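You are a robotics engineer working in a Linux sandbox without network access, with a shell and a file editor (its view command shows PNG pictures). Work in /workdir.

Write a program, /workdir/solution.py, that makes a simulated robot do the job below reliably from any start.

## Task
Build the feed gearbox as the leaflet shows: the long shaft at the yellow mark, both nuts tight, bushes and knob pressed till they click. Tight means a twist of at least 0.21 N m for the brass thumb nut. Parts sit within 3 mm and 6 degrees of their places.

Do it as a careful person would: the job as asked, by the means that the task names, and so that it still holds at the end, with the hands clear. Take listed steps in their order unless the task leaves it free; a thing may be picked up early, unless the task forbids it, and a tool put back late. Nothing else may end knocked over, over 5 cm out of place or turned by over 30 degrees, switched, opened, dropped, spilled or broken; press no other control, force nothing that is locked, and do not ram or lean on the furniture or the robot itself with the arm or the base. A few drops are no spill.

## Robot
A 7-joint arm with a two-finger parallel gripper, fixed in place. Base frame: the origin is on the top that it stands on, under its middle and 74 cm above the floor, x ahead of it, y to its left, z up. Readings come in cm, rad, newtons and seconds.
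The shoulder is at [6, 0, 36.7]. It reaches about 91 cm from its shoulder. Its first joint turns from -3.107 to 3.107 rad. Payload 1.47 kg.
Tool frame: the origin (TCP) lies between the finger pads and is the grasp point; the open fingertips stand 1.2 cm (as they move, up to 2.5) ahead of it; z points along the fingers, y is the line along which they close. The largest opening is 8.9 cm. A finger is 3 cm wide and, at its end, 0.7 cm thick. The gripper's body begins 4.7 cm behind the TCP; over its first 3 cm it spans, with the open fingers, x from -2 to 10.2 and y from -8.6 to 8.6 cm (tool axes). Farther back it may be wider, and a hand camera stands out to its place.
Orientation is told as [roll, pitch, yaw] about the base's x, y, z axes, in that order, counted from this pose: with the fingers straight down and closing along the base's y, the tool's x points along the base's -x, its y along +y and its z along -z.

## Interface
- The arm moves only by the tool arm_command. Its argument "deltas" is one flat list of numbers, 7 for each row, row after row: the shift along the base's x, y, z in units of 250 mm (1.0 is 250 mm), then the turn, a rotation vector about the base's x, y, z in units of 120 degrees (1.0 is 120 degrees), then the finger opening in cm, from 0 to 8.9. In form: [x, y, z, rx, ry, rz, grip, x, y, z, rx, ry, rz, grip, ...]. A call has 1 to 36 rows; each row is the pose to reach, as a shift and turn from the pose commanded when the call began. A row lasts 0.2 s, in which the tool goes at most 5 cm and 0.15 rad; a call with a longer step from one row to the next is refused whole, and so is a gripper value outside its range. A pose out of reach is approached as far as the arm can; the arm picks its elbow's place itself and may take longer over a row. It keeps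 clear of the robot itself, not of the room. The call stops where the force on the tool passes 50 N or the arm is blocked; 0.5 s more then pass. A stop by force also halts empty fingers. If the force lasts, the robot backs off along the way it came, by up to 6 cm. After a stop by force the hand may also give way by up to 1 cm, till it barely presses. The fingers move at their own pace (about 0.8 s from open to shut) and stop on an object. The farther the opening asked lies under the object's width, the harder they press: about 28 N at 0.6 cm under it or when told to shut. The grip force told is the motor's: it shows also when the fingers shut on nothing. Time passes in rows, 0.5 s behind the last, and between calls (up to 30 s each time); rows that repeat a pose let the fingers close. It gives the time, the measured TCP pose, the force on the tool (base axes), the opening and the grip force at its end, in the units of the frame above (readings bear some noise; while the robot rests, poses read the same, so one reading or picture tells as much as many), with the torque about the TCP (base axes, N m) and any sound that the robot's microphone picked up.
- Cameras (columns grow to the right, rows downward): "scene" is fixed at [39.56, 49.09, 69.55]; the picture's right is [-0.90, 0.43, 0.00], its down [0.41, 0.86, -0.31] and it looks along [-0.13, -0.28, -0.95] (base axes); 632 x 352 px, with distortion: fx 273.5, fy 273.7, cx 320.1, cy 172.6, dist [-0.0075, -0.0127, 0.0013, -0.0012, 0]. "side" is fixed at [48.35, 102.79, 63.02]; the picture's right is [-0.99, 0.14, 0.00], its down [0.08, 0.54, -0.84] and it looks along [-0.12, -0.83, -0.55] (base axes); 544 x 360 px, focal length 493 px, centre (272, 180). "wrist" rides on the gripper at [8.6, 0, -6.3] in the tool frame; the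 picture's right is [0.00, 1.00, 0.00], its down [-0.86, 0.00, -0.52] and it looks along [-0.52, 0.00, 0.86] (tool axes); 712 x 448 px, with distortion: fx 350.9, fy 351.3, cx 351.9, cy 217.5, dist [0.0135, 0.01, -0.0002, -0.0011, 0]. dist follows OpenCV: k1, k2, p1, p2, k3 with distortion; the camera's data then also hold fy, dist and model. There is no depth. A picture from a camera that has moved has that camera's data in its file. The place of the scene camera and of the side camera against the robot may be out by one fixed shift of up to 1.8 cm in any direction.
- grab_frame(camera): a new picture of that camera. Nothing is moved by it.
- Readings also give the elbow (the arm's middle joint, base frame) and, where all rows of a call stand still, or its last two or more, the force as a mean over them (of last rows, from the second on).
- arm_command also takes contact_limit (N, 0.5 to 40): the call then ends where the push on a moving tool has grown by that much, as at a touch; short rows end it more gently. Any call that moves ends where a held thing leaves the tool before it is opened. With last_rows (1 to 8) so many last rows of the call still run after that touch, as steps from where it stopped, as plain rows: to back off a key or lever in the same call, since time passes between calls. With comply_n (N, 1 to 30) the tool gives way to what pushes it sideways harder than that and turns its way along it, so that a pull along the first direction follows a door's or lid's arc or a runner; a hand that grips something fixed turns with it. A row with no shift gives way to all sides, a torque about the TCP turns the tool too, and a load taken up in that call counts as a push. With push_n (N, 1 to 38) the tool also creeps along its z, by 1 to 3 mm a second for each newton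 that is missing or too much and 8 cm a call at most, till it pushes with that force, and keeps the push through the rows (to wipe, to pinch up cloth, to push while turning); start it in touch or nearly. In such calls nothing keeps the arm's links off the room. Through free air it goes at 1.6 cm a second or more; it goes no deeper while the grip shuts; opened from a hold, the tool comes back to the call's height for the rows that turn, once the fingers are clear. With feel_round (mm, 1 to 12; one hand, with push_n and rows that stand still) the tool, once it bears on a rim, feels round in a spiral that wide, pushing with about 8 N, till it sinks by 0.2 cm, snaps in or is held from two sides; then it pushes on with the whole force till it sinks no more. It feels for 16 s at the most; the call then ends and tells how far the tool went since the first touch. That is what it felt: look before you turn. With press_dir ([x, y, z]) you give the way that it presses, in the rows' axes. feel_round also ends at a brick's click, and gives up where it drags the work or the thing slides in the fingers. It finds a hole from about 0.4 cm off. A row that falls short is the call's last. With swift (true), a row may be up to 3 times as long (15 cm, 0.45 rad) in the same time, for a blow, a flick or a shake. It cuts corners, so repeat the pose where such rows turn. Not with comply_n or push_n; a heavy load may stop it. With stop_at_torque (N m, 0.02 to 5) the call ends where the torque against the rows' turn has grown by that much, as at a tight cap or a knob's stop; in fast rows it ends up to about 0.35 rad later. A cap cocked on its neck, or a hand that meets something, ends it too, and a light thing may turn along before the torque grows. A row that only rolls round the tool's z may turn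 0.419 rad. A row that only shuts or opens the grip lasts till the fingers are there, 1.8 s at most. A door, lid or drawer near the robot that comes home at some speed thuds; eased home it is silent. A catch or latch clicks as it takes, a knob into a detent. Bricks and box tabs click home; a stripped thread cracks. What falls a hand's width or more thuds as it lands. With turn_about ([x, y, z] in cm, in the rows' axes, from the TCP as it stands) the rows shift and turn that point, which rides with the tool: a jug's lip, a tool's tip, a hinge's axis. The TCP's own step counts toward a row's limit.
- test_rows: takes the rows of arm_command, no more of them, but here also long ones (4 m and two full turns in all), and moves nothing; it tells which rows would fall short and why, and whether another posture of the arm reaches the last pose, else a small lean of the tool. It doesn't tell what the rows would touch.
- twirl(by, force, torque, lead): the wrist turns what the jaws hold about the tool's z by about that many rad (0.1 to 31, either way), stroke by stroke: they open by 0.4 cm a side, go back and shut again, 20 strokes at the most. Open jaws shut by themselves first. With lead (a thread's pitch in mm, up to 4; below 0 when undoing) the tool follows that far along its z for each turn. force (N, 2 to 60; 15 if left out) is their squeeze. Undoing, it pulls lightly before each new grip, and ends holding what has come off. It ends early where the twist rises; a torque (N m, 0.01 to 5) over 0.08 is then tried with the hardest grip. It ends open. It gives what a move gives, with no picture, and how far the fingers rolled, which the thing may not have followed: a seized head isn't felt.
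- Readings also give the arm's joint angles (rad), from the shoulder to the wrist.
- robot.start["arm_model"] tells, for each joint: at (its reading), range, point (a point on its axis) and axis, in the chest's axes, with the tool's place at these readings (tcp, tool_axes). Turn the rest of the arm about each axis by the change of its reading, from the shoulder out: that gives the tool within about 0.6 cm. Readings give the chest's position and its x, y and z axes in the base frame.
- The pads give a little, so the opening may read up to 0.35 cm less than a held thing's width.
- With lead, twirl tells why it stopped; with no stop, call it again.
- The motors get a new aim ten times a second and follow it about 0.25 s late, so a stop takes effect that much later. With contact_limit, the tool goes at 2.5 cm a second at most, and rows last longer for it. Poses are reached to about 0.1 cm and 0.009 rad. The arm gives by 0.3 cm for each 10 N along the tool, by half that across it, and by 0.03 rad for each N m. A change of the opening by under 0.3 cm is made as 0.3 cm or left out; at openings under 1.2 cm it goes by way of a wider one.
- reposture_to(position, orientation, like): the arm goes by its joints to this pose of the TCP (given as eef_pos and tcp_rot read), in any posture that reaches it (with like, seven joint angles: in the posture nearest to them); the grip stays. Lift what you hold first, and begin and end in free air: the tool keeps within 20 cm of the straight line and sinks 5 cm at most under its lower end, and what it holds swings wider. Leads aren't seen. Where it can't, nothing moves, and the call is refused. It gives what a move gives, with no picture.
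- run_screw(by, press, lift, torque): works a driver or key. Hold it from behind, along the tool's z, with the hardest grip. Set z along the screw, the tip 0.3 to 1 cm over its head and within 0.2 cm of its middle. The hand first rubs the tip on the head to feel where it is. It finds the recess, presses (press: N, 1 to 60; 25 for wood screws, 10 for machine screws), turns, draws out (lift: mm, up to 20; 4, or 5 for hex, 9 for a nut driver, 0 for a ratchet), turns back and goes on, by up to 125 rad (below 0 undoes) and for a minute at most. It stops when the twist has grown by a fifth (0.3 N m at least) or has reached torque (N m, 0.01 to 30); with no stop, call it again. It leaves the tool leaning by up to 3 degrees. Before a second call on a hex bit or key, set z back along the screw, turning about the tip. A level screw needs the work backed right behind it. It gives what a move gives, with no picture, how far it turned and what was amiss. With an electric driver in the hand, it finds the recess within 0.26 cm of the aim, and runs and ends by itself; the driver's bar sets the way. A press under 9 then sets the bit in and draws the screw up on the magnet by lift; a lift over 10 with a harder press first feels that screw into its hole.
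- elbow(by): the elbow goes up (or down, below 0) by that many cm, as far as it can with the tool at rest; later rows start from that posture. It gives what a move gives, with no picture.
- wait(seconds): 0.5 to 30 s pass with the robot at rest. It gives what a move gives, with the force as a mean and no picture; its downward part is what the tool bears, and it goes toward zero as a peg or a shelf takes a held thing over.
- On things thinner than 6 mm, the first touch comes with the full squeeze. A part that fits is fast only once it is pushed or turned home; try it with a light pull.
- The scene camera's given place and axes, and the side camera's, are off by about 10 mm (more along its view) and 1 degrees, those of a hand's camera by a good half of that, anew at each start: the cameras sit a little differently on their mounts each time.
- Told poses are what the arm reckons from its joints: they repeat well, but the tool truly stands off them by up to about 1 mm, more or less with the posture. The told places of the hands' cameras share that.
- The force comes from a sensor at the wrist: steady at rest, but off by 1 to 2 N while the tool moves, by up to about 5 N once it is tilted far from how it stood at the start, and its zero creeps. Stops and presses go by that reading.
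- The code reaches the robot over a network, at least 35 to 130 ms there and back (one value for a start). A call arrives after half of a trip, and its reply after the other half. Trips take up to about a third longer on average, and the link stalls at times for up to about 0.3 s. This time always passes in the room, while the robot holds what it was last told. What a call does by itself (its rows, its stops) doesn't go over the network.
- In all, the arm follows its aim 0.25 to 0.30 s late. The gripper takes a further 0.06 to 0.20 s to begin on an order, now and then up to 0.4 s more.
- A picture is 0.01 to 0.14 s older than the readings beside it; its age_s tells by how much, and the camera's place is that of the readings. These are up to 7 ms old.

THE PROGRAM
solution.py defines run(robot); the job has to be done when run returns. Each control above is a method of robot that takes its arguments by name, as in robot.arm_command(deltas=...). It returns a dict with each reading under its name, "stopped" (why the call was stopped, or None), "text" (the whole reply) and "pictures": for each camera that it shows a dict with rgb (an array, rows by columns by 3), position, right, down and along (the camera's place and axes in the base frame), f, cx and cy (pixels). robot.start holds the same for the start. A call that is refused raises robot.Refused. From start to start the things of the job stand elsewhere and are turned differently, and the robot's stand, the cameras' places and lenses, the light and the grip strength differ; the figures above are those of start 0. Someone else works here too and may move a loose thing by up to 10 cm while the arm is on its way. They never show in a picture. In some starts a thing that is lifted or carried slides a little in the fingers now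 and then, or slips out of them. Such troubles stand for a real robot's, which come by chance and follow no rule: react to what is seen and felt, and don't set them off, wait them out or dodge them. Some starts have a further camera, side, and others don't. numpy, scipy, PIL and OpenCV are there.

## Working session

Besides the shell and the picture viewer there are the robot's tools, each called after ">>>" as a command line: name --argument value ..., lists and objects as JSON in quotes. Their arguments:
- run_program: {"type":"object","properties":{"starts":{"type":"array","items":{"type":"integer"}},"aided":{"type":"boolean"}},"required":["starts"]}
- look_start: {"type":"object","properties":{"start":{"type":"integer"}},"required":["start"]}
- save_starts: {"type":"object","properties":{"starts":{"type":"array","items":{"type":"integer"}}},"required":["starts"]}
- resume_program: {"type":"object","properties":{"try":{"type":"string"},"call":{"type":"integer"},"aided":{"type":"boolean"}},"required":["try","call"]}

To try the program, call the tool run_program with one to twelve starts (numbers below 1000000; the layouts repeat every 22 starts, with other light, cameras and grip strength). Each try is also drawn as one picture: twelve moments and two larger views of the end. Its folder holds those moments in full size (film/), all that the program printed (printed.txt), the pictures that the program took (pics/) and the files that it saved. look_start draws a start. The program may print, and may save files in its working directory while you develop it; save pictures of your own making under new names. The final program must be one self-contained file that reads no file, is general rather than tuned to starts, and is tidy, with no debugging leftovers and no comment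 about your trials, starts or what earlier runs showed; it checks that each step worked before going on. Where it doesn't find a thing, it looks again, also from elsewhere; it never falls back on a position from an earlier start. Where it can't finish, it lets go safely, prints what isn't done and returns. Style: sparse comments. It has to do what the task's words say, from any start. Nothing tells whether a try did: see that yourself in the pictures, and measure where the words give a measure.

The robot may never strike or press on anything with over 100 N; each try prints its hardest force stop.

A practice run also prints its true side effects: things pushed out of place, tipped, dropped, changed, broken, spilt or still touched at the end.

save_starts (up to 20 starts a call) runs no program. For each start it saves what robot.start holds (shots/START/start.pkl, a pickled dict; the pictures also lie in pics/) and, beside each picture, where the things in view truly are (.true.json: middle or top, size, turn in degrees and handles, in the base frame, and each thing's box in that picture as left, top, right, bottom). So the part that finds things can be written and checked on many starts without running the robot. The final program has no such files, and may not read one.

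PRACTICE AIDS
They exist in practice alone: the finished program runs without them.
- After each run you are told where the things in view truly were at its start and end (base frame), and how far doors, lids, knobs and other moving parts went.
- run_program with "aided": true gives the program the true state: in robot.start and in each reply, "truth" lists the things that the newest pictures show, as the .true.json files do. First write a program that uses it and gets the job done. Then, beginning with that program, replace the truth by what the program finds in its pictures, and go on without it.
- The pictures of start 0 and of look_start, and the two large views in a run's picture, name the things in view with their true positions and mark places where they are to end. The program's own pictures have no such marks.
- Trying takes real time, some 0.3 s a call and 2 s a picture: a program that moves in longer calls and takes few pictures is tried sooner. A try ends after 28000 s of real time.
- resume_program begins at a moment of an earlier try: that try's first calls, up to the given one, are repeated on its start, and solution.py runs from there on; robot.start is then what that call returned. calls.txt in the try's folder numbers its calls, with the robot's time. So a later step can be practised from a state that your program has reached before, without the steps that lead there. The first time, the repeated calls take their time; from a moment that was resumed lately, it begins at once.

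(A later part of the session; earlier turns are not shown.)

```bash
cd /workdir && cat src/e_arm.py src/f_hand.py
```

```text
def skin(low, high, step):
    """Points on the faces of a box."""
    axes = [np.linspace(a, b, max(2, math.ceil((b - a) / step) + 1)) for a, b in zip(low, high)]
    grid = np.stack(np.meshgrid(*axes), -1).reshape(-1, 3)
    return grid[((grid == low) | (grid == high)).any(1)]


@lru_cache(None)
def hand_points(opening):
    """The outside of the fingers, the gripper, the camera and the wrist, in the tool's axes."""
    finger = skin((-1, 0, 0), (1, 1, 1), 0.34)[:, :2]
    finger = np.unique(finger[(abs(finger[:, 0]) == 1) | (finger[:, 1] % 1 == 0)], axis=0)
    parts = [skin((-3.9, -5.7, -15.5), (3.9, 5.7, -8), 1.5), skin((-2, -5.7, -8), (2, 5.7, -4.7), 0.9),
             skin((-6, -2, -13), (-3.5, 2, -8), 1.3), skin((3, -2.2, -10.5), (11.5, 2.2, -6), 1.1)]
    parts += [circle(16) * 4.4 - z * UP for z in range(16, 27, 2)]
    for depth in (0, 0.3, 0.6, 1, 1.5, 2, 2.6, 3.2, 3.8, 4.4, 5, 5.7, 6.5, 7.5, 8.5, 10):
        thickness = np.interp(depth, [0, 1, 3.5, 5, 6.5], [0.7, 1.3, 2.0, 3.3, 4.4])
        layer = np.c_[1.5 * finger[:, 0], opening / 2 + thickness * finger[:, 1], np.full(len(finger), -depth)]
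        parts += [layer * [1, side, 1] + fingertip(opening) * UP for side in (-1, 1)]
    return np.vstack(parts)


class Kinematics:
    def __init__(self, start):
        model, chest = start['arm_model'], np.array(start['chest position'], float)
        self.at, self.limits = np.array(model['at']), np.array(model['range'])
        self.points, self.axes = np.array(model['point']) + chest, np.array(model['axis'], float)
        self.axes /= norm(self.axes)[:, None]
        self.tool = Pose(np.array(model['tcp']) + chest, np.array(model['tool_axes'], float).T)

    def forward(self, q):
        link, points, axes = ORIGIN, [], []
        for point, axis, turn in zip(self.points, self.axes, rot(self.axes * (q - self.at)[:, None])):
            points.append(link(point))
            axes.append(link.R @ axis)
            link = link @ Pose(point - turn @ point, turn)
        return link @ self.tool, np.array(points), np.array(axes)

    def solve(self, pose):
        """The joint angles with the elbow upright, or None near a limit or with the arm stretched or leaning back."""
        wrist = pose(0, 0, -24.7)
        if norm(wrist - SHOULDER) > 73:
            return None
        q = np.array([azimuth(wrist), 0.4, 0, 2.0, 0, 0.8, wrap(azimuth(wrist) - pose.yaw - PI)])
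        stiff = np.array([0, 0, 9e-4, 0, 1e-6, 0, 0])
        for _ in range(40):
            tool, points, axes = self.forward(q)
            error = np.r_[(pose.p - tool.p) / 20, rotvec(pose.R @ tool.R.T)]
            jacobian = np.r_[np.cross(axes, tool.p - points).T / 20, axes.T]
            step = np.linalg.solve(jacobian.T @ jacobian + np.diag(stiff + 1e-4), jacobian.T @ error - stiff * q)
            q = q + step * min(1, 0.4 / (abs(step).max() + 1e-9))
            if abs(step).max() < 2e-3:
                break
        q[6] = wrap(q[6])
        spare = np.minimum(q - self.limits[:, 0], self.limits[:, 1] - q)
        easy = (spare > [0.1, 0.1, 2.5, 0.08, 1, 0.1, 0.3]).all() and q[1] > -0.7 and q[3] > 0.75
        return q if easy and norm(error) < 0.005 else None


class Arm:
    def __init__(self, robot):
        self.robot, self.state = robot, robot.start
        self.kinematics = Kinematics(robot.start)
        self.aim, self.opening, self.mount, self.clicked = self.tool, 8.9, np.zeros(6), False

    @property
    def tool(self):
        turn = Rotation.from_euler('xyz', self.state['tcp_rot']).as_matrix()
        return Pose(np.array(self.state['eef_pos'], float), turn @ TOOL_DOWN)

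    @property
    def width(self):
        return max(self.state['gripper_width'], 0)

    def call(self, control, aim=None, **arguments):
        """Runs a control. Tells whether it ran to its end."""
        self.state = getattr(self.robot, control)(**arguments)
        self.clicked |= any(line.startswith('heard') and ('snap' in line or 'click' in line)
                            for line in self.state['text'].splitlines())
        through = not self.state['stopped'] and 'out of reach' not in self.state['text']
        self.aim = aim if aim and through else self.tool
        return through

    def rows(self, poses, **options):
        deltas = [np.r_[(pose.p - self.aim.p) / 25, rotvec(pose.R @ self.aim.R.T) / (120 * DEG), self.opening]
                  for pose in poses]
        aim = None if 'push_n' in options else poses[-1]
        return self.call('arm_command', aim, deltas=np.ravel(deltas).tolist(), **options)

    def move(self, pose, step=2.5, **options):
        start, turn = self.aim, rotvec(pose.R @ self.aim.R.T)
        count = max(1, math.ceil(norm(pose.p - start.p) / step), math.ceil(norm(turn) / 0.1))
        poses = [Pose(start.p + (pose.p - start.p) * share, rot(turn * share) @ start.R)
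                 for share in np.linspace(0, 1, count + 1)[1:]] + [pose]
        return all(self.rows(poses[i:i + 36], **options) for i in range(0, len(poses), 36))

    def stay(self, count=2, **options):
        return self.rows([self.aim] * count, **options)

    def grip(self, opening):
        self.opening = float(np.clip(opening, 0, 8.9))
        self.stay(3)

    def jump(self, pose, q):
        angles = Rotation.from_matrix(pose.R @ TOOL_DOWN).as_euler('xyz')
        if not self.call('reposture_to', pose, position=pose.p.tolist(), orientation=angles.tolist(), like=q.tolist()):
            raise Trouble('the arm was stopped on its way')

    def look(self):
        for _ in range(4):
            before = self.tool
            self.stay()
            if norm(self.tool(CAMERA_IN_TOOL) - before(CAMERA_IN_TOOL)) < 0.15:
                break
        return View(self.robot.grab_frame(camera='wrist')['pictures']['wrist'], self.tool, self.width, self.mount)


# For each kind: its width between the pads, and how far above its bottom the fingertips reach.
GRIPS = {BUSH: (2.4, 1.6), WASHER: (2.4, -0.15), SPACER: (2.0, 0.35), NUT: (2.8, 0.42), KNOB: (3.0, 1.2),
         SMALL_GEAR: (3.37, 0.4), LARGE_GEAR: (5.4, 0.4), SHORT_SHAFT: (1.1, 3.2), LONG_SHAFT: (1.1, 3.2),
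         BRIDGE: (3.0, 0.25)}
SHAFTS = (SHORT_SHAFT, LONG_SHAFT)
TILTS = np.array([0, 8, -8, 16, -16, 24, -24, 32, -32, 40]) * DEG
HOVER, RELEASE = 12.5, 0.7
Grasp = namedtuple('Grasp', 'tool near hover opening')


def cheapest(options):
    """Each option yields its costs one by one while it is checked, and returns a result if it passes."""
    queue = [(0.0, i, option) for i, option in enumerate(options)]
    while queue:
        cost, i, option = heapq.heappop(queue)
        try:
            heapq.heappush(queue, (cost + next(option), i, option))
        except StopIteration as end:
            if end.value:
                return cost, end.value
    return math.inf, None


def headings(part):
    """The headings at which the pads meet flats, two teeth, or just the round side."""
    kind, yaw = part.kind, part.pose.yaw
    if kind.teeth:
        return yaw + (np.arange(kind.teeth) + 0.5) * 2 * PI / kind.teeth
    if kind in SHAFTS:
        return yaw + (np.arange(6) + 0.5) * PI / 3
    return yaw + np.arange(2) * PI if kind.bar else np.arange(36) * PI / 18


def grasp_pose(part, heading, tilt, offset):
    width, reach = GRIPS[part.kind]
    axes = tool_axes(heading, tilt)
    tool = Pose(part.pose(0, 0, reach) - axes @ [offset, 0, fingertip(width)], axes)
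    lowest = min(tool(x, 0, fingertip(width - 0.3))[2] for x in (-1.5, 1.5))
    return tool.moved(UP * max(0, (-0.1 if part.kind is WASHER else 0.2) - lowest))


def wrist_turn(tool):
    return abs(wrap(azimuth(tool.p) - tool.yaw - PI))


class Hand:
    """Plans and makes the arm's moves about the bench."""

    def __init__(self, arm, bench):
        self.arm, self.bench = arm, bench
        self.held, self.hold = None, None

    def posture(self, tool):
        q = self.arm.kinematics.solve(tool)
        if q is not None:
            joints = self.arm.kinematics.forward(q)[1]
            if self.bench.lookup(self.bench.room, joints[4:5]).min() > 6 and distance(joints[2:4], POLE).min() > 6:
                return q
        return None

    def can_follow(self, *tools):
        """Whether the arm gets along these poses in straight lines without swinging its elbow."""
        halfway = [Pose((a.p + b.p) / 2, a.R) for a, b in zip(tools, tools[1:])]
        return all(q is not None and abs(q[4]) < 0.8 for q in map(self.posture, [*tools, *halfway]))

    def clear_between(self, q0, q1):
        gauge, points = self.bench.gauge(self.held), hand_points(round(self.arm.width, 1))[::3]
        if self.held:
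            points = np.vstack([points] + [corners(shape, 0) for shape in Part(self.held.kind, self.hold).solids()])
        return all(gauge(self.arm.kinematics.forward(q0 + (q1 - q0) * share)[0](points))
                   > min(1.5, 0.3 + 8 * min(share, 1 - share))
                   for share in np.linspace(0, 1, 6 + int(8 * abs(q1 - q0).max()))[1:-1])

    def try_travel(self, tool):
        """Goes by the joints, over higher ground where need be. Tells whether it found a way."""
        arm = self.arm
        for rise, fall in ((0, 0), (6, 0), (0, 6), (8, 8), (18, 0), (0, 18), (18, 18), (28, 28)):
            stops = [arm.aim.moved(rise * UP)] * (rise > 0) + [tool.moved(fall * UP)] * (fall > 0) + [tool]
            postures = [np.array(arm.state['joint angles'])] + [self.posture(stop) for stop in stops]
            if all(q is not None for q in postures) and all(map(self.clear_between, postures, postures[1:])):
                try:
                    for stop, q in zip(stops, postures[1:]):
                        arm.jump(stop, q)
                    return True
                except arm.robot.Refused:
                    continue
        return False

    def travel(self, tool):
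        if not self.try_travel(tool):
            raise Trouble('there is no clear way for the arm')

    def look_at(self, target, away, heading=None, steepest=88):
        """A view of the target, from as nearly above as the arm can manage."""
        usual = azimuth(target) + PI if heading is None else heading
        gauge, points = self.bench.gauge(), hand_points(round(self.arm.width, 1))
        options = [(pitch, turn, far) for pitch in range(steepest, 40, -12) for far in (away, away + 6)
                   for turn in (0, 30, -30, 60, -60, 90, -90, 130, -130)]
        for pitch, turn, far in sorted(options, key=lambda o: -o[0] + 0.15 * abs(o[1]) + 2.5 * o[2]):
            axes = tool_axes(usual + turn * DEG, (pitch - 59) * DEG)
            tool = Pose(target - axes @ (CAMERA_IN_TOOL + far * np.array([-0.52, 0, 0.86])), axes)
            if gauge(tool(points)) > 1.5 and self.posture(tool) is not None and self.try_travel(tool):
                return self.arm.look()
        raise Trouble('there is no place to look from')

    def placing(self, part, hold, targets):
        """The cheapest of the targets, each a cost and a pose of the part."""
        gauge, width = self.bench.gauge(part), GRIPS[part.kind][0]

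        def option(cost, target):
            tool = target @ hold.inverse()
            yield cost + 0.3 * wrist_turn(tool)
            gap = min(gauge(tool(hand_points(opening))) for opening in (width, width + RELEASE))
            if gap > 0.12:
                yield 4 * max(0, 0.6 - gap)
                if self.can_follow(tool, tool.moved(UP * (HOVER - target.p[2]))):
                    return target

        return cheapest(option(*target) for target in targets)

    def plan_grasp(self, part, later):
        """The cheapest grasp; `later` gives the cost of what follows from a way of holding the part."""
        kind, (width, reach), gauge, costs = part.kind, GRIPS[part.kind], self.bench.gauge(part), {}
        low, height = kind.height - reach + 1.2, max(HOVER - part.pose.p[2], kind.height - reach + 2)

        def option(heading, tilt, offset):
            along = offset - np.clip(tilt / (30 * DEG), -0.8, 0.8)
            yield 4 * abs(tilt) + abs(offset) * (0.5 if kind.bar else 2)
            tool = grasp_pose(part, heading, tilt, along)
            if (abs(along) > 0.9 and not kind.bar) or tool(11.5, 0, -6)[2] < 0.8 or norm(tool(0, 0, -24.7) - SHOULDER) > 71:
                return None
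            yield 0.2 * wrist_turn(tool) + 3 * sum(norm(rotvec(tool.R @ other.R.T)) < 0.3 for other in part.failed)
            gap, extra = max((min(gauge(tool(hand_points(width + extra))), 0.7) + 0.5 * extra, extra) for extra in (1.1, 0.6))
            gap = min(gap - 0.5 * extra, gauge(tool(hand_points(width))))
            if gap < 0.1:
                return None
            yield 5 * max(0, 0.7 - gap) + 2 * (1.1 - extra)
            if self.posture(tool) is None:
                return None
            hold = tool.inverse() @ (part.pose if kind.teeth or kind.bar or kind in SHAFTS else upright(*part.pose.p, heading))
            key = tuple(np.r_[hold.p, hold.R[0]].round(2))
            if key not in costs:
                costs[key] = later(hold)
            yield costs[key]
            back = tool.R[:, 2] / tool.R[2, 2]
            for first, second in [(UP, UP), (UP, back)] + [(back, back)] * bool(part.pose.p[2] < 0.3):
                near = tool.moved(first * low)
                path = [near.moved(second * (height - low) * share) for share in (0, 0.5, 1)]
                clear = all(gauge(pose(hand_points(width + extra))) > 0.15 for pose in path)
                if clear and self.can_follow(tool, near, path[-1]):
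                    return Grasp(tool, near, path[-1], width + extra)

        offsets = (0, 1.5, -1.5, 3, -3, 4.5, -4.5) if kind.bar else (0, 0.4, -0.4, 0.8, -0.8)
        grasp = cheapest(option(*choice) for choice in product(headings(part), TILTS, offsets))[1]
        if not grasp:
            raise Trouble(f'the {kind.name} cannot be grasped where it is')
        return grasp

    def pick(self, part, later):
        arm, width = self.arm, GRIPS[part.kind][0]
        grasp = self.plan_grasp(part, later)
        note('grasp', part.kind.name, grasp.tool.p, grasp.tool.yaw / DEG, grasp.tool.lean / DEG, grasp.opening)
        tool, near, hover = (part.pose.inverse() @ pose for pose in grasp[:3])
        part.failed += (grasp.tool,)
        self.travel(grasp.hover)
        arm.grip(grasp.opening)
        if not arm.move(grasp.near, contact_limit=6):
            raise Trouble(f'something is in the way of the {part.kind.name}')
        self.bench.locate(part, arm.look(), 0.32)
        tag('near', part)
        arm.move(part.pose @ near)
        for _ in range(2):
            arm.move(part.pose @ tool, 0.4, contact_limit=4)
            if norm(arm.aim.p - part.pose(tool.p)) < 0.25:
                break
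        else:
            raise Trouble(f'the fingers met something beside the {part.kind.name}')
        arm.grip(width - 0.8)
        if not -0.35 < arm.width - width < 0.25:
            raise Trouble(f'the fingers missed the {part.kind.name}')
        self.held, self.hold = part, Pose(arm.tool.local(part.pose.p) * [1, 0, 1], tool.R.T)
        part.failed = part.failed[:-1]
        tag('gripped', Part(part.kind, arm.tool @ self.hold), arm.look())
        arm.move(part.pose @ near, 1.0)
        arm.move(part.pose @ hover)
        self.check_held()

    def check_held(self):
        if self.arm.width < GRIPS[self.held.kind][0] - 0.55:
            raise Trouble(f'the {self.held.kind.name} slipped out of the fingers')

    def check_hold(self):
        """Looks whether the part has slid in the fingers."""
        view, kind = self.arm.look(), self.held.kind
        self.check_held()
        tag('held', Part(kind, view.tool @ self.hold))
        hold, score = fit_held(kind, self.hold, view, 0.3)
        note('hold', hold.p - self.hold.p, rotvec(hold.R @ self.hold.R.T)[1] / DEG, score, edge_score(kind, [view.tool @ self.hold], [view])[0])

    def put(self, pose, step=0.2, limit=6):
        """Takes the held part to a pose, or as far as it goes. Returns the height of its bottom."""
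        self.arm.move(pose @ self.hold.inverse(), step, contact_limit=limit)
        self.check_held()
        return (self.arm.tool @ self.hold).p[2]

    def sink(self, pose, z):
        """Lowers the held part till it stays caught or rests at about z."""
        last, height = math.inf, self.put(pose.at_height(z - 0.3), limit=3)
        while z + 0.1 < height < last - 0.1:
            last, height = height, self.put(pose.at_height(z - 0.3))
        note('sink', z, height, self.bench.housing.local((self.arm.tool @ self.hold).p)[:2])
        return height

    def seat(self, pose, z, nudges):
        """Lowers the part to z. Where it catches, it is lifted and tried with the nudges for that height."""
        level, attempt = math.inf, pose
        while (height := self.sink(attempt, z)) > z + 0.5:
            if height < level - 0.3:
                level, pose, ways = height, attempt, iter(nudges(height))
            nudge = next(ways, None)
            if not nudge:
                return None
            self.put(attempt.at_height(height + 0.2))
            attempt = nudge(pose)
            self.put(attempt.at_height(height + 0.2))
        return attempt

    def bring(self, targets, z):
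        """Carries the held part to height z over the best target, if one can be reached."""
        target = self.placing(self.held, self.hold, targets)[1]
        if target:
            self.travel(target.at_height(HOVER) @ self.hold.inverse())
            self.put(target.at_height(z), 2, 8)
        return target

    def let_go(self):
        self.arm.grip(self.arm.width + RELEASE)
        self.held = None
        self.rise()

    def rise(self):
        arm = self.arm
        arm.move(arm.aim.moved(UP * 1.5), 0.75)
        tops = [arm.aim.moved(way * max(HOVER + 2.5 - arm.aim.p[2], 0)) for way in (UP, arm.aim.R[:, 2] / arm.aim.R[2, 2])]
        arm.move(next((top for top in tops if self.can_follow(arm.aim, top)), arm.aim))

    def press(self, top, heading):
        """Presses on a point with the closed fingertips till something clicks."""
        arm = self.arm
        tool = Pose(top + UP * fingertip(0), tool_axes(heading))
        arm.grip(0)
        self.travel(tool.moved(UP * max(HOVER - top[2], 3)))
        arm.move(tool.moved(UP * 1.2), contact_limit=8)
        arm.move(tool.moved(UP * -0.3), 0.15, contact_limit=3)
        note('touch', arm.tool.p[2] - tool.p[2])
        for force in (15, 25, 32, 38):
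            if not arm.clicked:
                arm.stay(5, push_n=force)
        note('pressed', arm.tool.p[2] - tool.p[2], arm.clicked)
        self.rise()
```

```bash
cd /workdir && cat src/g_job.py dev/tail.py dev/lib.py
```

```text
# Heights of each part's bottom: where it ends, and where it first meets its place.
Step = namedtuple('Step', 'kind at seat entry')
LOWER, UPPER, SHOULDERS = 3.3, 4.9, 6.5
TIPS = {A: 10.0, B: 7.9, C: 7.9}
STEPS = ([Step(BUSH, at, 1.05, PLATE_Z) for at in (A, B, C)]
         + [Step(kind, at, 1.02, LOWER) for kind, at in ((LONG_SHAFT, A), (SHORT_SHAFT, B), (SHORT_SHAFT, C))]
         + [Step(kind, at, LOWER, TIPS[at]) for kind, at in ((SMALL_GEAR, A), (LARGE_GEAR, B), (SPACER, C))]
         + [Step(kind, at, UPPER, TIPS[at]) for kind, at in ((SPACER, A), (SMALL_GEAR, B), (LARGE_GEAR, C))]
         + [Step(WASHER, at, SHOULDERS, TIPS[at]) for at in (A, B, C)]
         + [Step(BRIDGE, B, 7.0, TIPS[A])] + [Step(NUT, at, 8.0, 8.7) for at in STUDS] + [Step(KNOB, A, 8.72, TIPS[A])])
LOOSE = (BUSH, SPACER, NUT, KNOB, SMALL_GEAR, LARGE_GEAR, BRIDGE)
SURVEY = ((-24, 10), (-6, 12), (12, 12), (30, 10), (30, -8), (10, -8), (-8, -8), (-28, -8))
SHIFTS = ((0.2, 0), (-0.2, 0), (0, 0.18), (0, -0.18), (0.4, 0), (-0.4, 0), (0.25, 0.18), (-0.25, -0.18),
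          (0.25, -0.18), (-0.25, 0.18), (0.6, 0), (-0.6, 0), (0.8, 0), (-0.8, 0))
TWISTS = (3, -3, 6, -6, 9, -9, 14, -14, 20, -20, 27, -27)
NUT_TORQUE, NUT_PITCH_MM = 0.3, 1.25
PARKING_COST = 3.0


def turns_of(pose, count=24):
    return [pose @ upright(0, 0, 0, 2 * PI * i / count) for i in range(count)]


class Job:
    def __init__(self, robot):
        self.arm = Arm(robot)
        self.hand = Hand(self.arm, Bench(ORIGIN))
        self.fitted = {}

    @property
    def bench(self):
        return self.hand.bench

    def find_housing(self):
        for bearing, radius in ((20, 48), (55, 48), (-15, 48), (20, 62), (90, 48), (-50, 48)):
            axes = tool_axes(bearing * DEG + PI, 20 * DEG)
            camera = upright(*SHOULDER[:2], 48, bearing * DEG)(radius, 0, 0)
            if self.hand.try_travel(Pose(camera - axes @ CAMERA_IN_TOOL, axes)):
                view = self.arm.look()
                housing = find_housing(view)
                if housing:
                    return view, housing
        raise Trouble('the housing is nowhere to be seen')

    def calibrate(self, views):
        guesses = [(view, find_housing(view)) for view in views]
        self.arm.mount, housing, misfit = calibrate(*zip(*[pair for pair in guesses if pair[1]]))
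        note('calibrated', self.arm.mount, housing.p, housing.yaw / DEG, misfit)
        for view in views:
            view.correct(self.arm.mount)
        self.hand.bench = Bench(housing)
        return housing

    def survey(self):
        return [self.hand.look_at(self.bench.housing(x, y, 0), 42) for x, y in SURVEY]

    def set_up(self):
        first, housing = self.find_housing()
        self.hand.bench = Bench(housing)
        views = [first] + self.survey()
        housing = self.calibrate(views)
        close = [self.hand.look_at(housing(0, y, PLATE_Z), away, housing.yaw + turn * DEG, pitch) for y, away, turn, pitch
                 in ((5, 25, 180, 68), (-3, 25, 180, 68), (0, 22, 270, 59), (0, 22, 90, 64))]
        housing = self.calibrate(views + close + close)
        bench = self.bench
        bench.fixtures = bench.take_stock(views, (RACK, STRIP))
        for fixture in bench.fixtures:
            if fixture.kind is RACK:
                bench.parts += [Part(kind, fixture.pose @ upright(x, 0, 0.6), home=fixture)
                                for x, kind in ((0, LONG_SHAFT), (-4.8, SHORT_SHAFT), (4.8, SHORT_SHAFT))]
            else:
                bench.parts += [Part(WASHER, fixture.pose @ upright(x, 0, 1.9), home=fixture) for x in (-5.5, 0, 5.5)]
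        self.list_parts(views)

    def list_parts(self, views):
        bench = self.bench
        known, bench.parts = bench.parts, [part for part in bench.parts if part.pose.p[2] > 0.3]
        wanted = Counter(step.kind for step in STEPS) - Counter(part.kind for part in bench.parts)
        for part in bench.take_stock(views, [kind for kind in wanted if kind not in SHAFTS]):
            if wanted[part.kind] > 0:
                wanted[part.kind] -= 1
                part.failed = sum((old.failed for old in known if norm(old.pose.p - part.pose.p) < 1), ())
                bench.parts.append(part)
        bench.carve(views)
        note('found', [(p.kind.name, bench.housing.local(p.pose.p)[:2].round(1).tolist()) for p in bench.parts if not p.fitted], 'missing', [k.name for k in +wanted])

    def inspect(self, part):
        view = self.hand.look_at(part.pose(0, 0, part.kind.height), 28 if part.kind.bar else 23)
        tag('inspect', part)
        self.bench.locate(part, view, 0.4)
        if part.kind.teeth:
            part.pose = face_flat(part.kind, part.pose, view)

    def shaft(self, step):
        return next(part for done, part in self.fitted.items() if done.kind in SHAFTS and done.at == step.at)

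    def meshing(self, step, yaw):
        """The nearest yaw at which a gear's teeth fall between those of its mate."""
        for done, mate in self.fitted.items():
            if done.kind.teeth and done.seat == step.seat:
                line = self.bench.housing.yaw + (0 if step.at > done.at else PI)
                phase = mate.kind.teeth * (mate.pose.yaw - line) + step.kind.teeth * (yaw - line - PI) - PI
                return yaw - wrap(phase) / step.kind.teeth
        return yaw

    def targets(self, step, hold):
        """The poses in which a part that is held like this may be let go, with their costs."""
        place = self.bench.housing @ upright(step.at, 0, step.seat + {WASHER: 0.35, BUSH: 0.2, NUT: 0.3}.get(step.kind, 0))
        if hold.lean > (0.04 if step.kind is NUT else 17 * DEG) or (step.kind is NUT and abs(hold.p[0]) > 0.15):
            return []
        if step.kind.teeth:
            turns = [(yaw, self.meshing(step, yaw)) for yaw in self.shaft(step).pose.yaw + np.arange(6) * PI / 3]
            return [(abs(meshed - yaw) * (20 if step.seat == UPPER else 1), upright(*place.p, meshed))
                    for yaw, meshed in turns]
        return [(0, pose) for pose in turns_of(place, 2 if step.kind.bar else 24)]

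    def nudges(self, step, height):
        """Small changes of a part's pose that may free it where it has caught."""
        along = yawed(self.arm.aim.yaw)[:2, :2]
        if height > step.entry - 0.6:
            return [lambda pose, shift=shift: pose.moved(np.r_[along @ shift, 0]) for shift in SHIFTS]
        if step.kind.teeth:
            return [lambda pose, turn=turn: pose @ upright(0, 0, 0, turn * DEG) for turn in TWISTS]
        if step.kind.bar:
            pivot = self.bench.housing @ upright(A, 0)
            return [lambda pose, turn=turn: pivot @ upright(0, 0, 0, turn * DEG) @ pivot.inverse() @ pose
                    for turn in (0.8, -0.8, 1.6, -1.6)]
        return [lambda pose, shift=shift: pose.moved(np.r_[along @ shift / 2, 0]) for shift in SHIFTS[:4]]

    def park(self):
        """Stands the held part on the most open stretch of the mat."""
        hand, bench, part = self.hand, self.bench, self.hand.held
        room = np.min([distance(bench.cells, shape) for shape in bench.solids(part)], 0)
        room = np.minimum(np.minimum(room, bench.top), bench.lookup(bench.room, bench.cells))
        far = norm(bench.cells[..., :2] - SHOULDER[:2])
        cost = -np.minimum(room, 7) + 0.02 * norm(bench.cells - bench.housing.p) + 0.3 * np.maximum(abs(far - 45) - 12, 0)
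        spot = bench.cells.reshape(-1, 3)[cost.argmin()]
        target = hand.bring([(0, pose) for pose in turns_of(upright(*spot))], 1.0)
        if not target or hand.sink(target, 0) > 0.7:
            raise Trouble(f'there is no room to put the {part.kind.name} down')
        part.pose, part.home = target, None
        hand.let_go()

    def insert(self, step, target):
        """Lowers the held part onto its seat. Returns its pose there, or None if it stays caught."""
        hand, nudges = self.hand, partial(self.nudges, step)
        if step.kind.teeth:
            turn = wrap(self.shaft(step).pose.yaw - target.yaw, PI / 3)
            note('turn', turn / DEG)
            target = target @ upright(0, 0, 0, turn)
            hand.put(target.at_height(step.entry + 0.5))
            target = hand.seat(target, step.seat + 1.62, nudges)
            if not target:
                return None
            target = target @ upright(0, 0, 0, self.meshing(step, target.yaw) - target.yaw)
            hand.put(target.at_height(step.seat + 1.32))
        return hand.seat(target, {WASHER: step.seat + 0.6, NUT: step.entry}.get(step.kind, step.seat), nudges)

    def tighten(self):
        arm, start = self.arm, self.arm.tool.p[2]
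        self.hand.held = None
        for _ in range(4):
            arm.call('twirl', by=31, force=15, torque=NUT_TORQUE, lead=NUT_PITCH_MM)
            arm.opening = arm.width
            if arm.state['stopped']:
                break
        tight = 'torque asked' in (arm.state['stopped'] or '') and start - arm.tool.p[2] > 0.3
        self.hand.rise()
        if not tight:
            raise Trouble('the thumb nut did not come tight')

    def attempt(self, step):
        hand, housing = self.hand, self.bench.housing
        parts = [part for part in self.bench.parts if part.kind is step.kind and not part.fitted]
        if not parts:
            raise Trouble(f'no {step.kind.name} is to be seen')
        part = min(parts, key=lambda part: norm(part.pose.p - housing.p) + 100 * len(part.failed))
        self.inspect(part)
        hand.pick(part, lambda hold: min(PARKING_COST + hold.lean, hand.placing(part, hold, self.targets(step, hold))[0]))
        target = hand.bring(self.targets(step, hand.hold), step.entry + 0.7)
        if not target:
            return self.park()
        hand.check_hold()
        self.arm.clicked = False
        pose = self.insert(step, target)
        if not pose:
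            raise Trouble(f'the {step.kind.name} does not go into its place')
        part.pose = upright(*housing(step.at, 0, step.seat), pose.yaw)
        if step.kind is NUT:
            self.tighten()
        else:
            hand.let_go()
        if step.kind.teeth:
            self.shaft(step).pose = upright(*self.shaft(step).pose.p, pose.yaw)
        if step.kind in (BUSH, KNOB):
            hand.press(part.pose(0, 0, step.kind.height), min(housing.yaw + np.array([0, PI]), key=lambda heading: abs(wrap(azimuth(part.pose.p) - heading - PI))))
            if not self.arm.clicked:
                raise Trouble(f'the {step.kind.name} did not click')
        part.fitted, self.fitted[step] = True, part

    def recover(self):
        hand = self.hand
        if hand.held and self.arm.width > GRIPS[hand.held.kind][0] - 0.55:
            hand.put((self.arm.aim @ hand.hold).at_height(HOVER), 1, 15)
            self.park()
        else:
            if hand.held:
                self.bench.parts.remove(hand.held)
                tag('lost', hand.held, self.arm.look())
            hand.let_go()
        self.list_parts(self.survey())

    def do(self, step):
        for _ in range(3):
            try:
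                self.attempt(step)
            except Trouble as trouble:
                note('TROUBLE', trouble)
                self.recover()
            if step in self.fitted:
                return
        raise Trouble(f'the {step.kind.name} could not be fitted')


import pickle, traceback, time
LOG = open('log.txt', 'w'); META = []; COUNT = [0]
KINDS = {k.name: k for k in list(GRIPS) + [RACK, STRIP]}
def fmt(x):
    if isinstance(x, np.ndarray): return str(np.round(x.astype(float), 3 if abs(x).max() < 2 else 2).tolist())
    if isinstance(x, (float, np.floating)): return f'{x:.2f}'
    return str(x)
def note(*a): LOG.write('   ' + ' '.join(map(fmt, a)) + '\n'); LOG.flush()
def tag(name, part, view=None):
    META[-1].update(tag=name, kind=part.kind.name, pose=(part.pose.p, part.pose.R))
class Proxy:
    def __init__(s, r): s.r = r; s.start = r.start; s.Refused = r.Refused; s.last = ''
    def __getattr__(s, n):
        def call(**k):
            try: o = getattr(s.r, n)(**k)
            except s.r.Refused as e: LOG.write(f'REFUSED {n} {e}\n'); raise
            COUNT[0] += 1
            if n == 'grab_frame':
                a = JOB.arm
                META.append(dict(pic={x: y for x, y in o['pictures']['wrist'].items() if x != 'rgb'}, png=cv2.imencode('.png', o['pictures']['wrist']['rgb'])[1], tool=(a.tool.p, a.tool.R), w=a.width, mount=a.mount, tag='', call=COUNT[0]))
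                LOG.write(f'#{COUNT[0]} look {len(META) - 1}\n')
            else:
                extra = [l.replace('the force on the tool changed by as much as was asked', 'TOUCH').split('; the commanded')[0] for l in o['text'].split('\n') if not l.startswith(('clock', 'eef_pos', 'tcp_rot', 'force', 'mean force', 'wrist_torque', 'gripper_width', 'grip_force', 'joint angles', 'elbow', 'chest', 'joints allow', 'hardest press', 'stops so far'))]
                opts = {x: y for x, y in k.items() if x not in ('deltas', 'position', 'orientation', 'like')}
                LOG.write(f"#{COUNT[0]} {n[:4]} {opts or ''} t{o['clock']:.0f} p{o['eef_pos']} yaw{o['tcp_rot'][2] / DEG:.1f} F{o['force']} Tz{o['wrist_torque'][2]} w{o['gripper_width']} q{' '.join(f'{x:.1f}' for x in o['joint angles']) if n == 'reposture_to' or abs(o['joint angles'][2]) > 0.15 else ''} {' | '.join(extra)}\n")
            LOG.flush(); s.last = n
            return o
        return call
class Pk(pickle.Pickler):
    def persistent_id(s, o):
        if isinstance(o, Kind): return ('k', o.name)
        if isinstance(o, Proxy): return ('r', '')
        if isinstance(o, type) and o.__name__ in ('Pose', 'Step', 'Part', 'Job', 'Arm', 'Hand', 'Bench', 'Kinematics', 'Grasp'): return ('c', o.__name__)
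class Up(pickle.Unpickler):
    def persistent_load(s, i): return KINDS[i[1]] if i[0] == 'k' else s.robot if i[0] == 'r' else globals()[i[1]]
def snapshot(i):
    st = JOB.arm.state; JOB.arm.state = {k: v for k, v in st.items() if k != 'pictures'}
    Pk(open(f'state{i}.pkl', 'wb')).dump((JOB, COUNT[0])); JOB.arm.state = st
    LOG.write(f'==== step {i} {STEPS[i].kind.name if i < len(STEPS) else "end"} after call {COUNT[0]}\n')
def run(robot):
    global JOB
    robot = Proxy(robot); t0 = time.process_time()
    try:
        if RESUME:
            u = Up(open(f'/workdir/runs/{RESUME}/state{FIRST}.pkl', 'rb')); u.robot = robot; JOB, COUNT[0] = u.load()
        else:
            JOB = Job(robot); JOB.set_up()
        for i in range(FIRST, LAST):
            snapshot(i); JOB.do(STEPS[i])
        snapshot(LAST)
    except Exception:
        LOG.write(traceback.format_exc()); print(traceback.format_exc()[-400:])
    pickle.dump(META, open('meta.pkl', 'wb'))
    print('cpu', round(time.process_time() - t0))
import glob,pickle,sys,time
exec(''.join(open(f).read() for f in sorted(glob.glob('/workdir/src/*.py'))))
S=[1,2,4,6,7,8,13,14,15,16,18,19]
def load(s,mount=None):
    sh=pickle.load(open(f'/workdir/runs/007_start{s}/shots.pkl','rb'))
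    return [View(x['pic'],Pose(x['p'],x['R']),x['w'],np.zeros(6) if mount is None else mount) for x in sh],sh
def truth(sh):
    T={}
    for x in sh:
        for t in x.get('truth',[]): T[(t['name'],tuple(t['centre']))]=t
    return list(T.values())
def save(name,im): cv2.imwrite('/workdir/v/'+name+'.png',np.clip(im,0,255).astype(np.uint8)[...,::-1] if im.ndim==3 else np.clip(im,0,255).astype(np.uint8))
def tile(ims,cols):
    h=max(i.shape[0] for i in ims); w=max(i.shape[1] for i in ims)
    ims=[np.pad(i if i.ndim==3 else np.dstack([i]*3),((0,h-i.shape[0]+2),(0,w-i.shape[1]+2),(0,0))) for i in ims]
    while len(ims)%cols: ims.append(ims[0]*0)
    return np.vstack([np.hstack(ims[j:j+cols]) for j in range(0,len(ims),cols)])
def loadcal(s):
    m,p,y=pickle.load(open('/workdir/dev/cal.pkl','rb'))[s]
    V,sh=load(s,m); return V,sh,upright(p[0],p[1],0,y)
M0=np.array([0.3994,0.404,0.7947,-0.0063,0.0003,-0.006])
def loadrun(path,m=M0):
    sh=pickle.load(open(f'/workdir/runs/{path}/shots.pkl','rb'))
    return [View(x['pic'],Pose(x['p'],x['R']),x['w'],m) for x in sh]
def ortho(w,pose,hx,hy,z,k=60,gamma=.7,grid=True):
    u,v=np.meshgrid(np.arange(-hx*k,hx*k+1)/k,np.arange(hy*k,-hy*k-1,-1)/k)
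    im=255*(np.clip(w.sample(w.rgb,w.project(pose(np.dstack([u,v,0*u+z])))),0,255)/255)**gamma
    im=np.ascontiguousarray(im)
    if grid:
        for x in np.arange(-int(hx),hx+.01,.5):
            for y in np.arange(-int(hy),hy+.01,.5): cv2.circle(im,(int(round((x+hx)*k)),int(round((hy-y)*k))),1 if (x%1 or y%1) else 2,(0,255,255),-1)
    return im
def vert(w,p,hx,z0,z1,k=60,gamma=.7):
    d=w.camera.p-np.r_[p[:2],0]; s=np.array([-d[1],d[0],0])/math.hypot(*d[:2])
    u,v=np.meshgrid(np.arange(-hx*k,hx*k+1)/k,np.arange(z1*k,z0*k-1,-1)/k)
    P=np.r_[p[:2],0]+u[...,None]*s+v[...,None]*UP
    im=np.ascontiguousarray(255*(np.clip(w.sample(w.rgb,w.project(P)),0,255)/255)**gamma)
    for x in np.arange(-int(hx),hx+.01,.5):
        for y in np.arange(math.ceil(z0),z1+.01,.5): cv2.circle(im,(int(round((x+hx)*k)),int(round((z1-y)*k))),1 if (x%1 or y%1) else 2,(0,255,255),-1)
    return im

KINDS={k.name:k for k in list(GRIPS)+[RACK,STRIP]}
def meta(run):
    M=pickle.load(open(f'/workdir/runs/{run}/meta.pkl','rb'))
    for m in M: m['run']=run
    return M
def mview(m):
    pic=dict(m['pic'],rgb=cv2.imdecode(m['png'],1)); return View(pic,Pose(*m['tool']),max(m['w'],0),m['mount'])
def crop(v,p,half=70,k=2,kind=None,pose=None):
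    c=v.project(np.array(p,float)); M=np.array([[k,0,k*(half-c[0])],[0,k,k*(half-c[1])]],float)
    im=np.ascontiguousarray(255*(np.clip(cv2.warpAffine(v.rgb,M,(2*half*k,2*half*k),flags=cv2.INTER_CUBIC),0,255)/255)**.7)
    if kind:
        for q in v.project(pose(kind.edges(pose,v)[0])): cv2.circle(im,tuple(int(round(x*16)) for x in k*(q-c+half)),12,(0,255,0),-1,cv2.LINE_8,4)
    return im
```

```bash
cd /workdir && cat runs/016_start1/log.txt | tail -75 | cut -c1-330; grep found runs/016_start1/log.txt
```

```text
#95 look 23
#96 repo  t156 p[39.27, 8.13, 32.47] yaw-101.8 F[-0.6, -0.1, -1.5] Tz-0.04 w0.79 q-0.0 -0.5 -0.0 2.6 0.6 1.0 -1.7 
#97 arm_  t157 p[39.31, 8.13, 32.48] yaw-101.9 F[-0.4, -0.1, -1.5] Tz-0.02 w0.79 q 
#98 look 24
#99 repo  t159 p[27.18, -5.65, 32.53] yaw-59.1 F[-1.2, -0.2, -1.8] Tz-0.07 w0.79 q-0.5 -0.5 -0.0 2.5 0.2 1.6 -2.7 
#100 arm_  t160 p[27.21, -5.63, 32.53] yaw-59.1 F[-1.0, -0.1, -1.9] Tz-0.07 w0.79 q 
#101 look 25
   found [('washer', [-29.5, -8.0]), ('washer', [-24.0, -8.0]), ('washer', [-18.5, -7.9]), ('long shaft', [23.5, -7.9]), ('short shaft', [18.7, -7.9]), ('short shaft', [28.3, -8.0]), ('large gear', [-15.4, 0.4]), ('large gear', [-24.9, 5.4]), ('bridge', [4.2, 13.0]), ('knob', [-15.3, 19.1]), ('thumb nut', [26.5, 7.0]), ('small g
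   TROUBLE there is no place to look from
#102 arm_  t172 p[27.21, -5.63, 32.52] yaw-59.1 F[-1.2, -0.1, -1.9] Tz-0.08 w1.49 q 
#103 arm_  t173 p[27.21, -5.66, 33.97] yaw-59.1 F[-1.4, -0.2, -2.1] Tz-0.1 w1.49 q 
#104 arm_  t174 p[27.21, -5.65, 33.96] yaw-59.1 F[-1.2, -0.1, -2.2] Tz-0.09 w1.49 q 
#105 repo  t176 p[18.68, 12.5, 32.47] yaw1.8 F[-0.9, -0.8, -1.7] Tz-0.05 w1.49 q0.5 -0.7 -0.0 2.6 0.2 1.6 -2.7 
#106 arm_  t177 p[18.72, 12.48, 32.47] yaw1.7 F[-0.9, -0.9, -1.7] Tz-0.06 w1.49 q 
#107 look 26
#108 repo  t179 p[28.26, 23.84, 32.5] yaw-68.8 F[-0.9, -0.2, -1.9] Tz-0.07 w1.49 q0.5 -0.6 0.0 2.6 0.6 1.1 -1.7 
#109 arm_  t180 p[28.23, 23.82, 32.49] yaw-68.7 F[-0.9, -0.2, -2.0] Tz-0.06 w1.49 q 
#110 look 27
#111 repo  t183 p[38.02, 37.15, 32.5] yaw-130.4 F[0.2, -0.3, -1.0] Tz0.02 w1.49 q0.8 -0.2 0.0 2.5 0.0 0.4 -0.0 
#112 arm_  t184 p[37.99, 37.11, 32.5] yaw-130.4 F[0.2, -0.2, -1.3] Tz0.03 w1.49 q 
#113 look 28
#114 repo  t186 p[52.07, 48.45, 32.45] yaw-133.4 F[0.1, 0.1, -1.1] Tz0.0 w1.49 q0.8 0.4 0.0 1.8 -0.0 0.5 0.0 
#115 arm_  t186 p[52.03, 48.43, 32.49] yaw-133.4 F[0.1, -0.2, -1.1] Tz0.02 w1.49 q 
#116 look 29
#117 repo  t188 p[64.42, 36.24, 32.56] yaw-148.1 F[0.4, -0.8, -1.4] Tz0.07 w1.49 q0.6 0.4 -0.0 1.7 0.0 0.5 -0.0 
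#118 arm_  t189 p[64.3, 36.27, 32.49] yaw-147.9 F[0.3, -0.2, -0.9] Tz0.03 w1.49 q 
#119 arm_  t190 p[64.3, 36.27, 32.49] yaw-147.9 F[0.4, -0.2, -1.0] Tz0.03 w1.49 q 
#120 look 30
#121 repo  t191 p[49.99, 22.32, 32.47] yaw-153.3 F[0.8, 0.0, -1.0] Tz0.03 w1.49 q0.5 -0.2 -0.0 2.5 -0.0 0.4 0.0 
#122 arm_  t192 p[50.04, 22.36, 32.48] yaw-153.2 F[0.8, -0.1, -1.1] Tz0.04 w1.49 q 
#123 look 31
#124 repo  t195 p[39.26, 8.1, 32.49] yaw-102.3 F[-0.5, -0.1, -1.7] Tz-0.03 w1.49 q-0.0 -0.5 -0.0 2.6 0.6 1.0 -1.7 
#125 arm_  t196 p[39.28, 8.1, 32.48] yaw-102.3 F[-0.5, -0.1, -1.7] Tz-0.03 w1.49 q 
#126 look 32
#127 repo  t198 p[27.14, -5.64, 32.43] yaw-59.3 F[-1.7, -0.3, -1.8] Tz-0.11 w1.49 q-0.5 -0.5 -0.0 2.5 0.2 1.6 -2.7 
#128 arm_  t199 p[27.16, -5.64, 32.45] yaw-59.3 F[-1.3, -0.2, -2.2] Tz-0.1 w1.49 q 
#129 look 33
   found [('washer', [-29.5, -8.0]), ('washer', [-24.0, -8.0]), ('washer', [-18.5, -7.9]), ('long shaft', [23.5, -7.9]), ('short shaft', [18.7, -7.9]), ('short shaft', [28.3, -8.0]), ('large gear', [-24.9, 5.4]), ('large gear', [-15.4, 0.4]), ('bridge', [4.2, 13.1]), ('knob', [-15.3, 19.1]), ('thumb nut', [26.5, 7.0]), ('small g
   TROUBLE there is no place to look from
#130 arm_  t212 p[27.16, -5.64, 32.44] yaw-59.3 F[-1.5, -0.5, -2.0] Tz-0.11 w2.21 q 
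#131 arm_  t213 p[27.18, -5.65, 33.97] yaw-59.3 F[-1.5, 0.0, -2.0] Tz-0.09 w2.21 q 
#132 arm_  t214 p[27.17, -5.64, 33.95] yaw-59.3 F[-1.6, 0.1, -1.9] Tz-0.1 w2.21 q 
#133 repo  t216 p[18.69, 12.46, 32.48] yaw1.4 F[-0.9, -0.8, -0.9] Tz-0.06 w2.21 q0.5 -0.7 -0.0 2.6 0.2 1.6 -2.7 
#134 arm_  t217 p[18.68, 12.48, 32.47] yaw1.5 F[-1.2, -0.8, -1.1] Tz-0.06 w2.21 q 
#135 look 34
#136 repo  t219 p[28.19, 23.88, 32.49] yaw-68.5 F[-1.4, -0.3, -1.8] Tz-0.1 w2.21 q0.5 -0.6 0.0 2.6 0.6 1.1 -1.7 
#137 arm_  t220 p[28.2, 23.86, 32.5] yaw-68.5 F[-1.6, -0.4, -1.8] Tz-0.12 w2.21 q 
#138 look 35
#139 repo  t223 p[38.03, 37.05, 32.49] yaw-130.8 F[0.1, -0.1, -1.2] Tz0.01 w2.21 q0.8 -0.2 0.0 2.5 0.0 0.4 -0.0 
#140 arm_  t224 p[38.02, 37.03, 32.49] yaw-130.7 F[0.0, -0.1, -1.2] Tz0.0 w2.21 q 
#141 look 36
#142 repo  t226 p[52.09, 48.5, 32.45] yaw-133.3 F[0.0, 0.0, -1.1] Tz0.0 w2.21 q0.8 0.4 0.0 1.8 -0.0 0.5 0.0 
#143 arm_  t226 p[52.05, 48.5, 32.5] yaw-133.3 F[0.4, -0.1, -1.1] Tz0.02 w2.21 q 
#144 look 37
#145 repo  t228 p[64.39, 36.22, 32.52] yaw-148.0 F[0.7, 0.0, -0.7] Tz0.03 w2.21 q0.6 0.4 -0.0 1.7 0.0 0.5 -0.0 
#146 arm_  t229 p[64.26, 36.28, 32.52] yaw-147.9 F[0.5, -0.2, -0.9] Tz0.04 w2.21 q 
#147 arm_  t230 p[64.26, 36.28, 32.52] yaw-147.9 F[0.3, -0.2, -1.0] Tz0.03 w2.21 q 
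#148 look 38
#149 repo  t232 p[50.0, 22.34, 32.5] yaw-152.9 F[0.6, -0.3, -0.8] Tz0.05 w2.21 q0.5 -0.2 -0.0 2.5 -0.0 0.4 0.0 
#150 arm_  t233 p[50.02, 22.38, 32.51] yaw-152.9 F[0.5, -0.3, -0.9] Tz0.04 w2.21 q 
#151 look 39
#152 repo  t235 p[39.28, 8.12, 32.47] yaw-102.2 F[-0.6, -0.3, -1.7] Tz-0.04 w2.21 q-0.0 -0.5 -0.0 2.6 0.6 1.0 -1.7 
#153 arm_  t236 p[39.3, 8.11, 32.47] yaw-102.3 F[-0.7, -0.3, -1.6] Tz-0.05 w2.21 q 
#154 look 40
#155 repo  t238 p[27.15, -5.65, 32.43] yaw-59.1 F[-1.4, 0.0, -2.0] Tz-0.09 w2.21 q-0.5 -0.5 -0.0 2.5 0.2 1.6 -2.7 
#156 arm_  t239 p[27.18, -5.63, 32.44] yaw-59.2 F[-1.4, 0.0, -2.0] Tz-0.09 w2.21 q 
#157 look 41
   found [('washer', [-29.5, -8.0]), ('washer', [-24.0, -8.0]), ('washer', [-18.5, -7.9]), ('long shaft', [23.5, -7.9]), ('short shaft', [18.7, -7.9]), ('short shaft', [28.3, -8.0]), ('large gear', [-15.4, 0.4]), ('large gear', [-24.9, 5.3]), ('bridge', [4.2, 13.1]), ('knob', [-15.3, 19.1]), ('thumb nut', [26.5, 7.0]), ('small g
Traceback (most recent call last):
  File "solution.py", line 1323, in run
    snapshot(i); JOB.do(STEPS[i])
                 ~~~~~~^^^^^^^^^^
  File "solution.py", line 1271, in do
    raise Trouble(f'the {step.kind.name} could not be fitted')
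<run_path>.Trouble: the bush could not be fitted
   found [('washer', [-29.5, -8.0]), ('washer', [-24.0, -8.0]), ('washer', [-18.5, -7.9]), ('long shaft', [23.5, -7.9]), ('short shaft', [18.7, -7.9]), ('short shaft', [28.3, -8.0]), ('large gear', [-24.9, 5.3]), ('large gear', [-15.4, 0.4]), ('bridge', [4.2, 13.0]), ('knob', [-15.3, 19.1]), ('thumb nut', [-11.0, 9.7]), ('thumb nut', [26.5, 7.0]), ('bush', [27.9, -12.4]), ('spacer', [32.8, 6.4]), ('small gear', [-8.4, 16.3]), ('bush', [37.8, -16.4]), ('spacer', [-36.3, -1.1]), ('small gear', [21.0, 5.6]), ('bush', [12.8, -7.2])] missing []
   found [('washer', [-29.5, -8.0]), ('washer', [-24.0, -8.0]), ('washer', [-18.5, -7.9]), ('long shaft', [23.5, -7.9]), ('short shaft', [18.7, -7.9]), ('short shaft', [28.3, -8.0]), ('large gear', [-15.4, 0.4]), ('large gear', [-24.9, 5.4]), ('bridge', [4.2, 13.0]), ('knob', [-15.3, 19.1]), ('thumb nut', [26.5, 7.0]), ('small gear', [21.0, 5.6]), ('small gear', [-8.4, 16.3]), ('thumb nut', [-11.1, 9.7]), ('spacer', [32.8, 6.4]), ('bush', [27.9, -12.4]), ('spacer', [-36.3, -1.1]), ('bush', [37.8, -16.4])] missing []
   found [('washer', [-29.5, -8.0]), ('washer', [-24.0, -8.0]), ('washer', [-18.5, -7.9]), ('long shaft', [23.5, -7.9]), ('short shaft', [18.7, -7.9]), ('short shaft', [28.3, -8.0]), ('large gear', [-24.9, 5.4]), ('large gear', [-15.4, 0.4]), ('bridge', [4.2, 13.1]), ('knob', [-15.3, 19.1]), ('thumb nut', [26.5, 7.0]), ('small gear', [21.0, 5.6]), ('small gear', [-8.4, 16.3]), ('bush', [27.9, -12.4]), ('spacer', [32.8, 6.4]), ('spacer', [-36.3, -1.1]), ('bush', [37.8, -16.4]), ('thumb nut', [-11.1, 9.7])] missing []
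   found [('washer', [-29.5, -8.0]), ('washer', [-24.0, -8.0]), ('washer', [-18.5, -7.9]), ('long shaft', [23.5, -7.9]), ('short shaft', [18.7, -7.9]), ('short shaft', [28.3, -8.0]), ('large gear', [-15.4, 0.4]), ('large gear', [-24.9, 5.3]), ('bridge', [4.2, 13.1]), ('knob', [-15.3, 19.1]), ('thumb nut', [26.5, 7.0]), ('small gear', [-8.4, 16.3]), ('spacer', [32.8, 6.4]), ('thumb nut', [-11.0, 9.7]), ('bush', [27.9, -12.4]), ('spacer', [-36.3, -1.1]), ('bush', [37.8, -16.4]), ('small gear', [21.0, 5.6])] missing []
```

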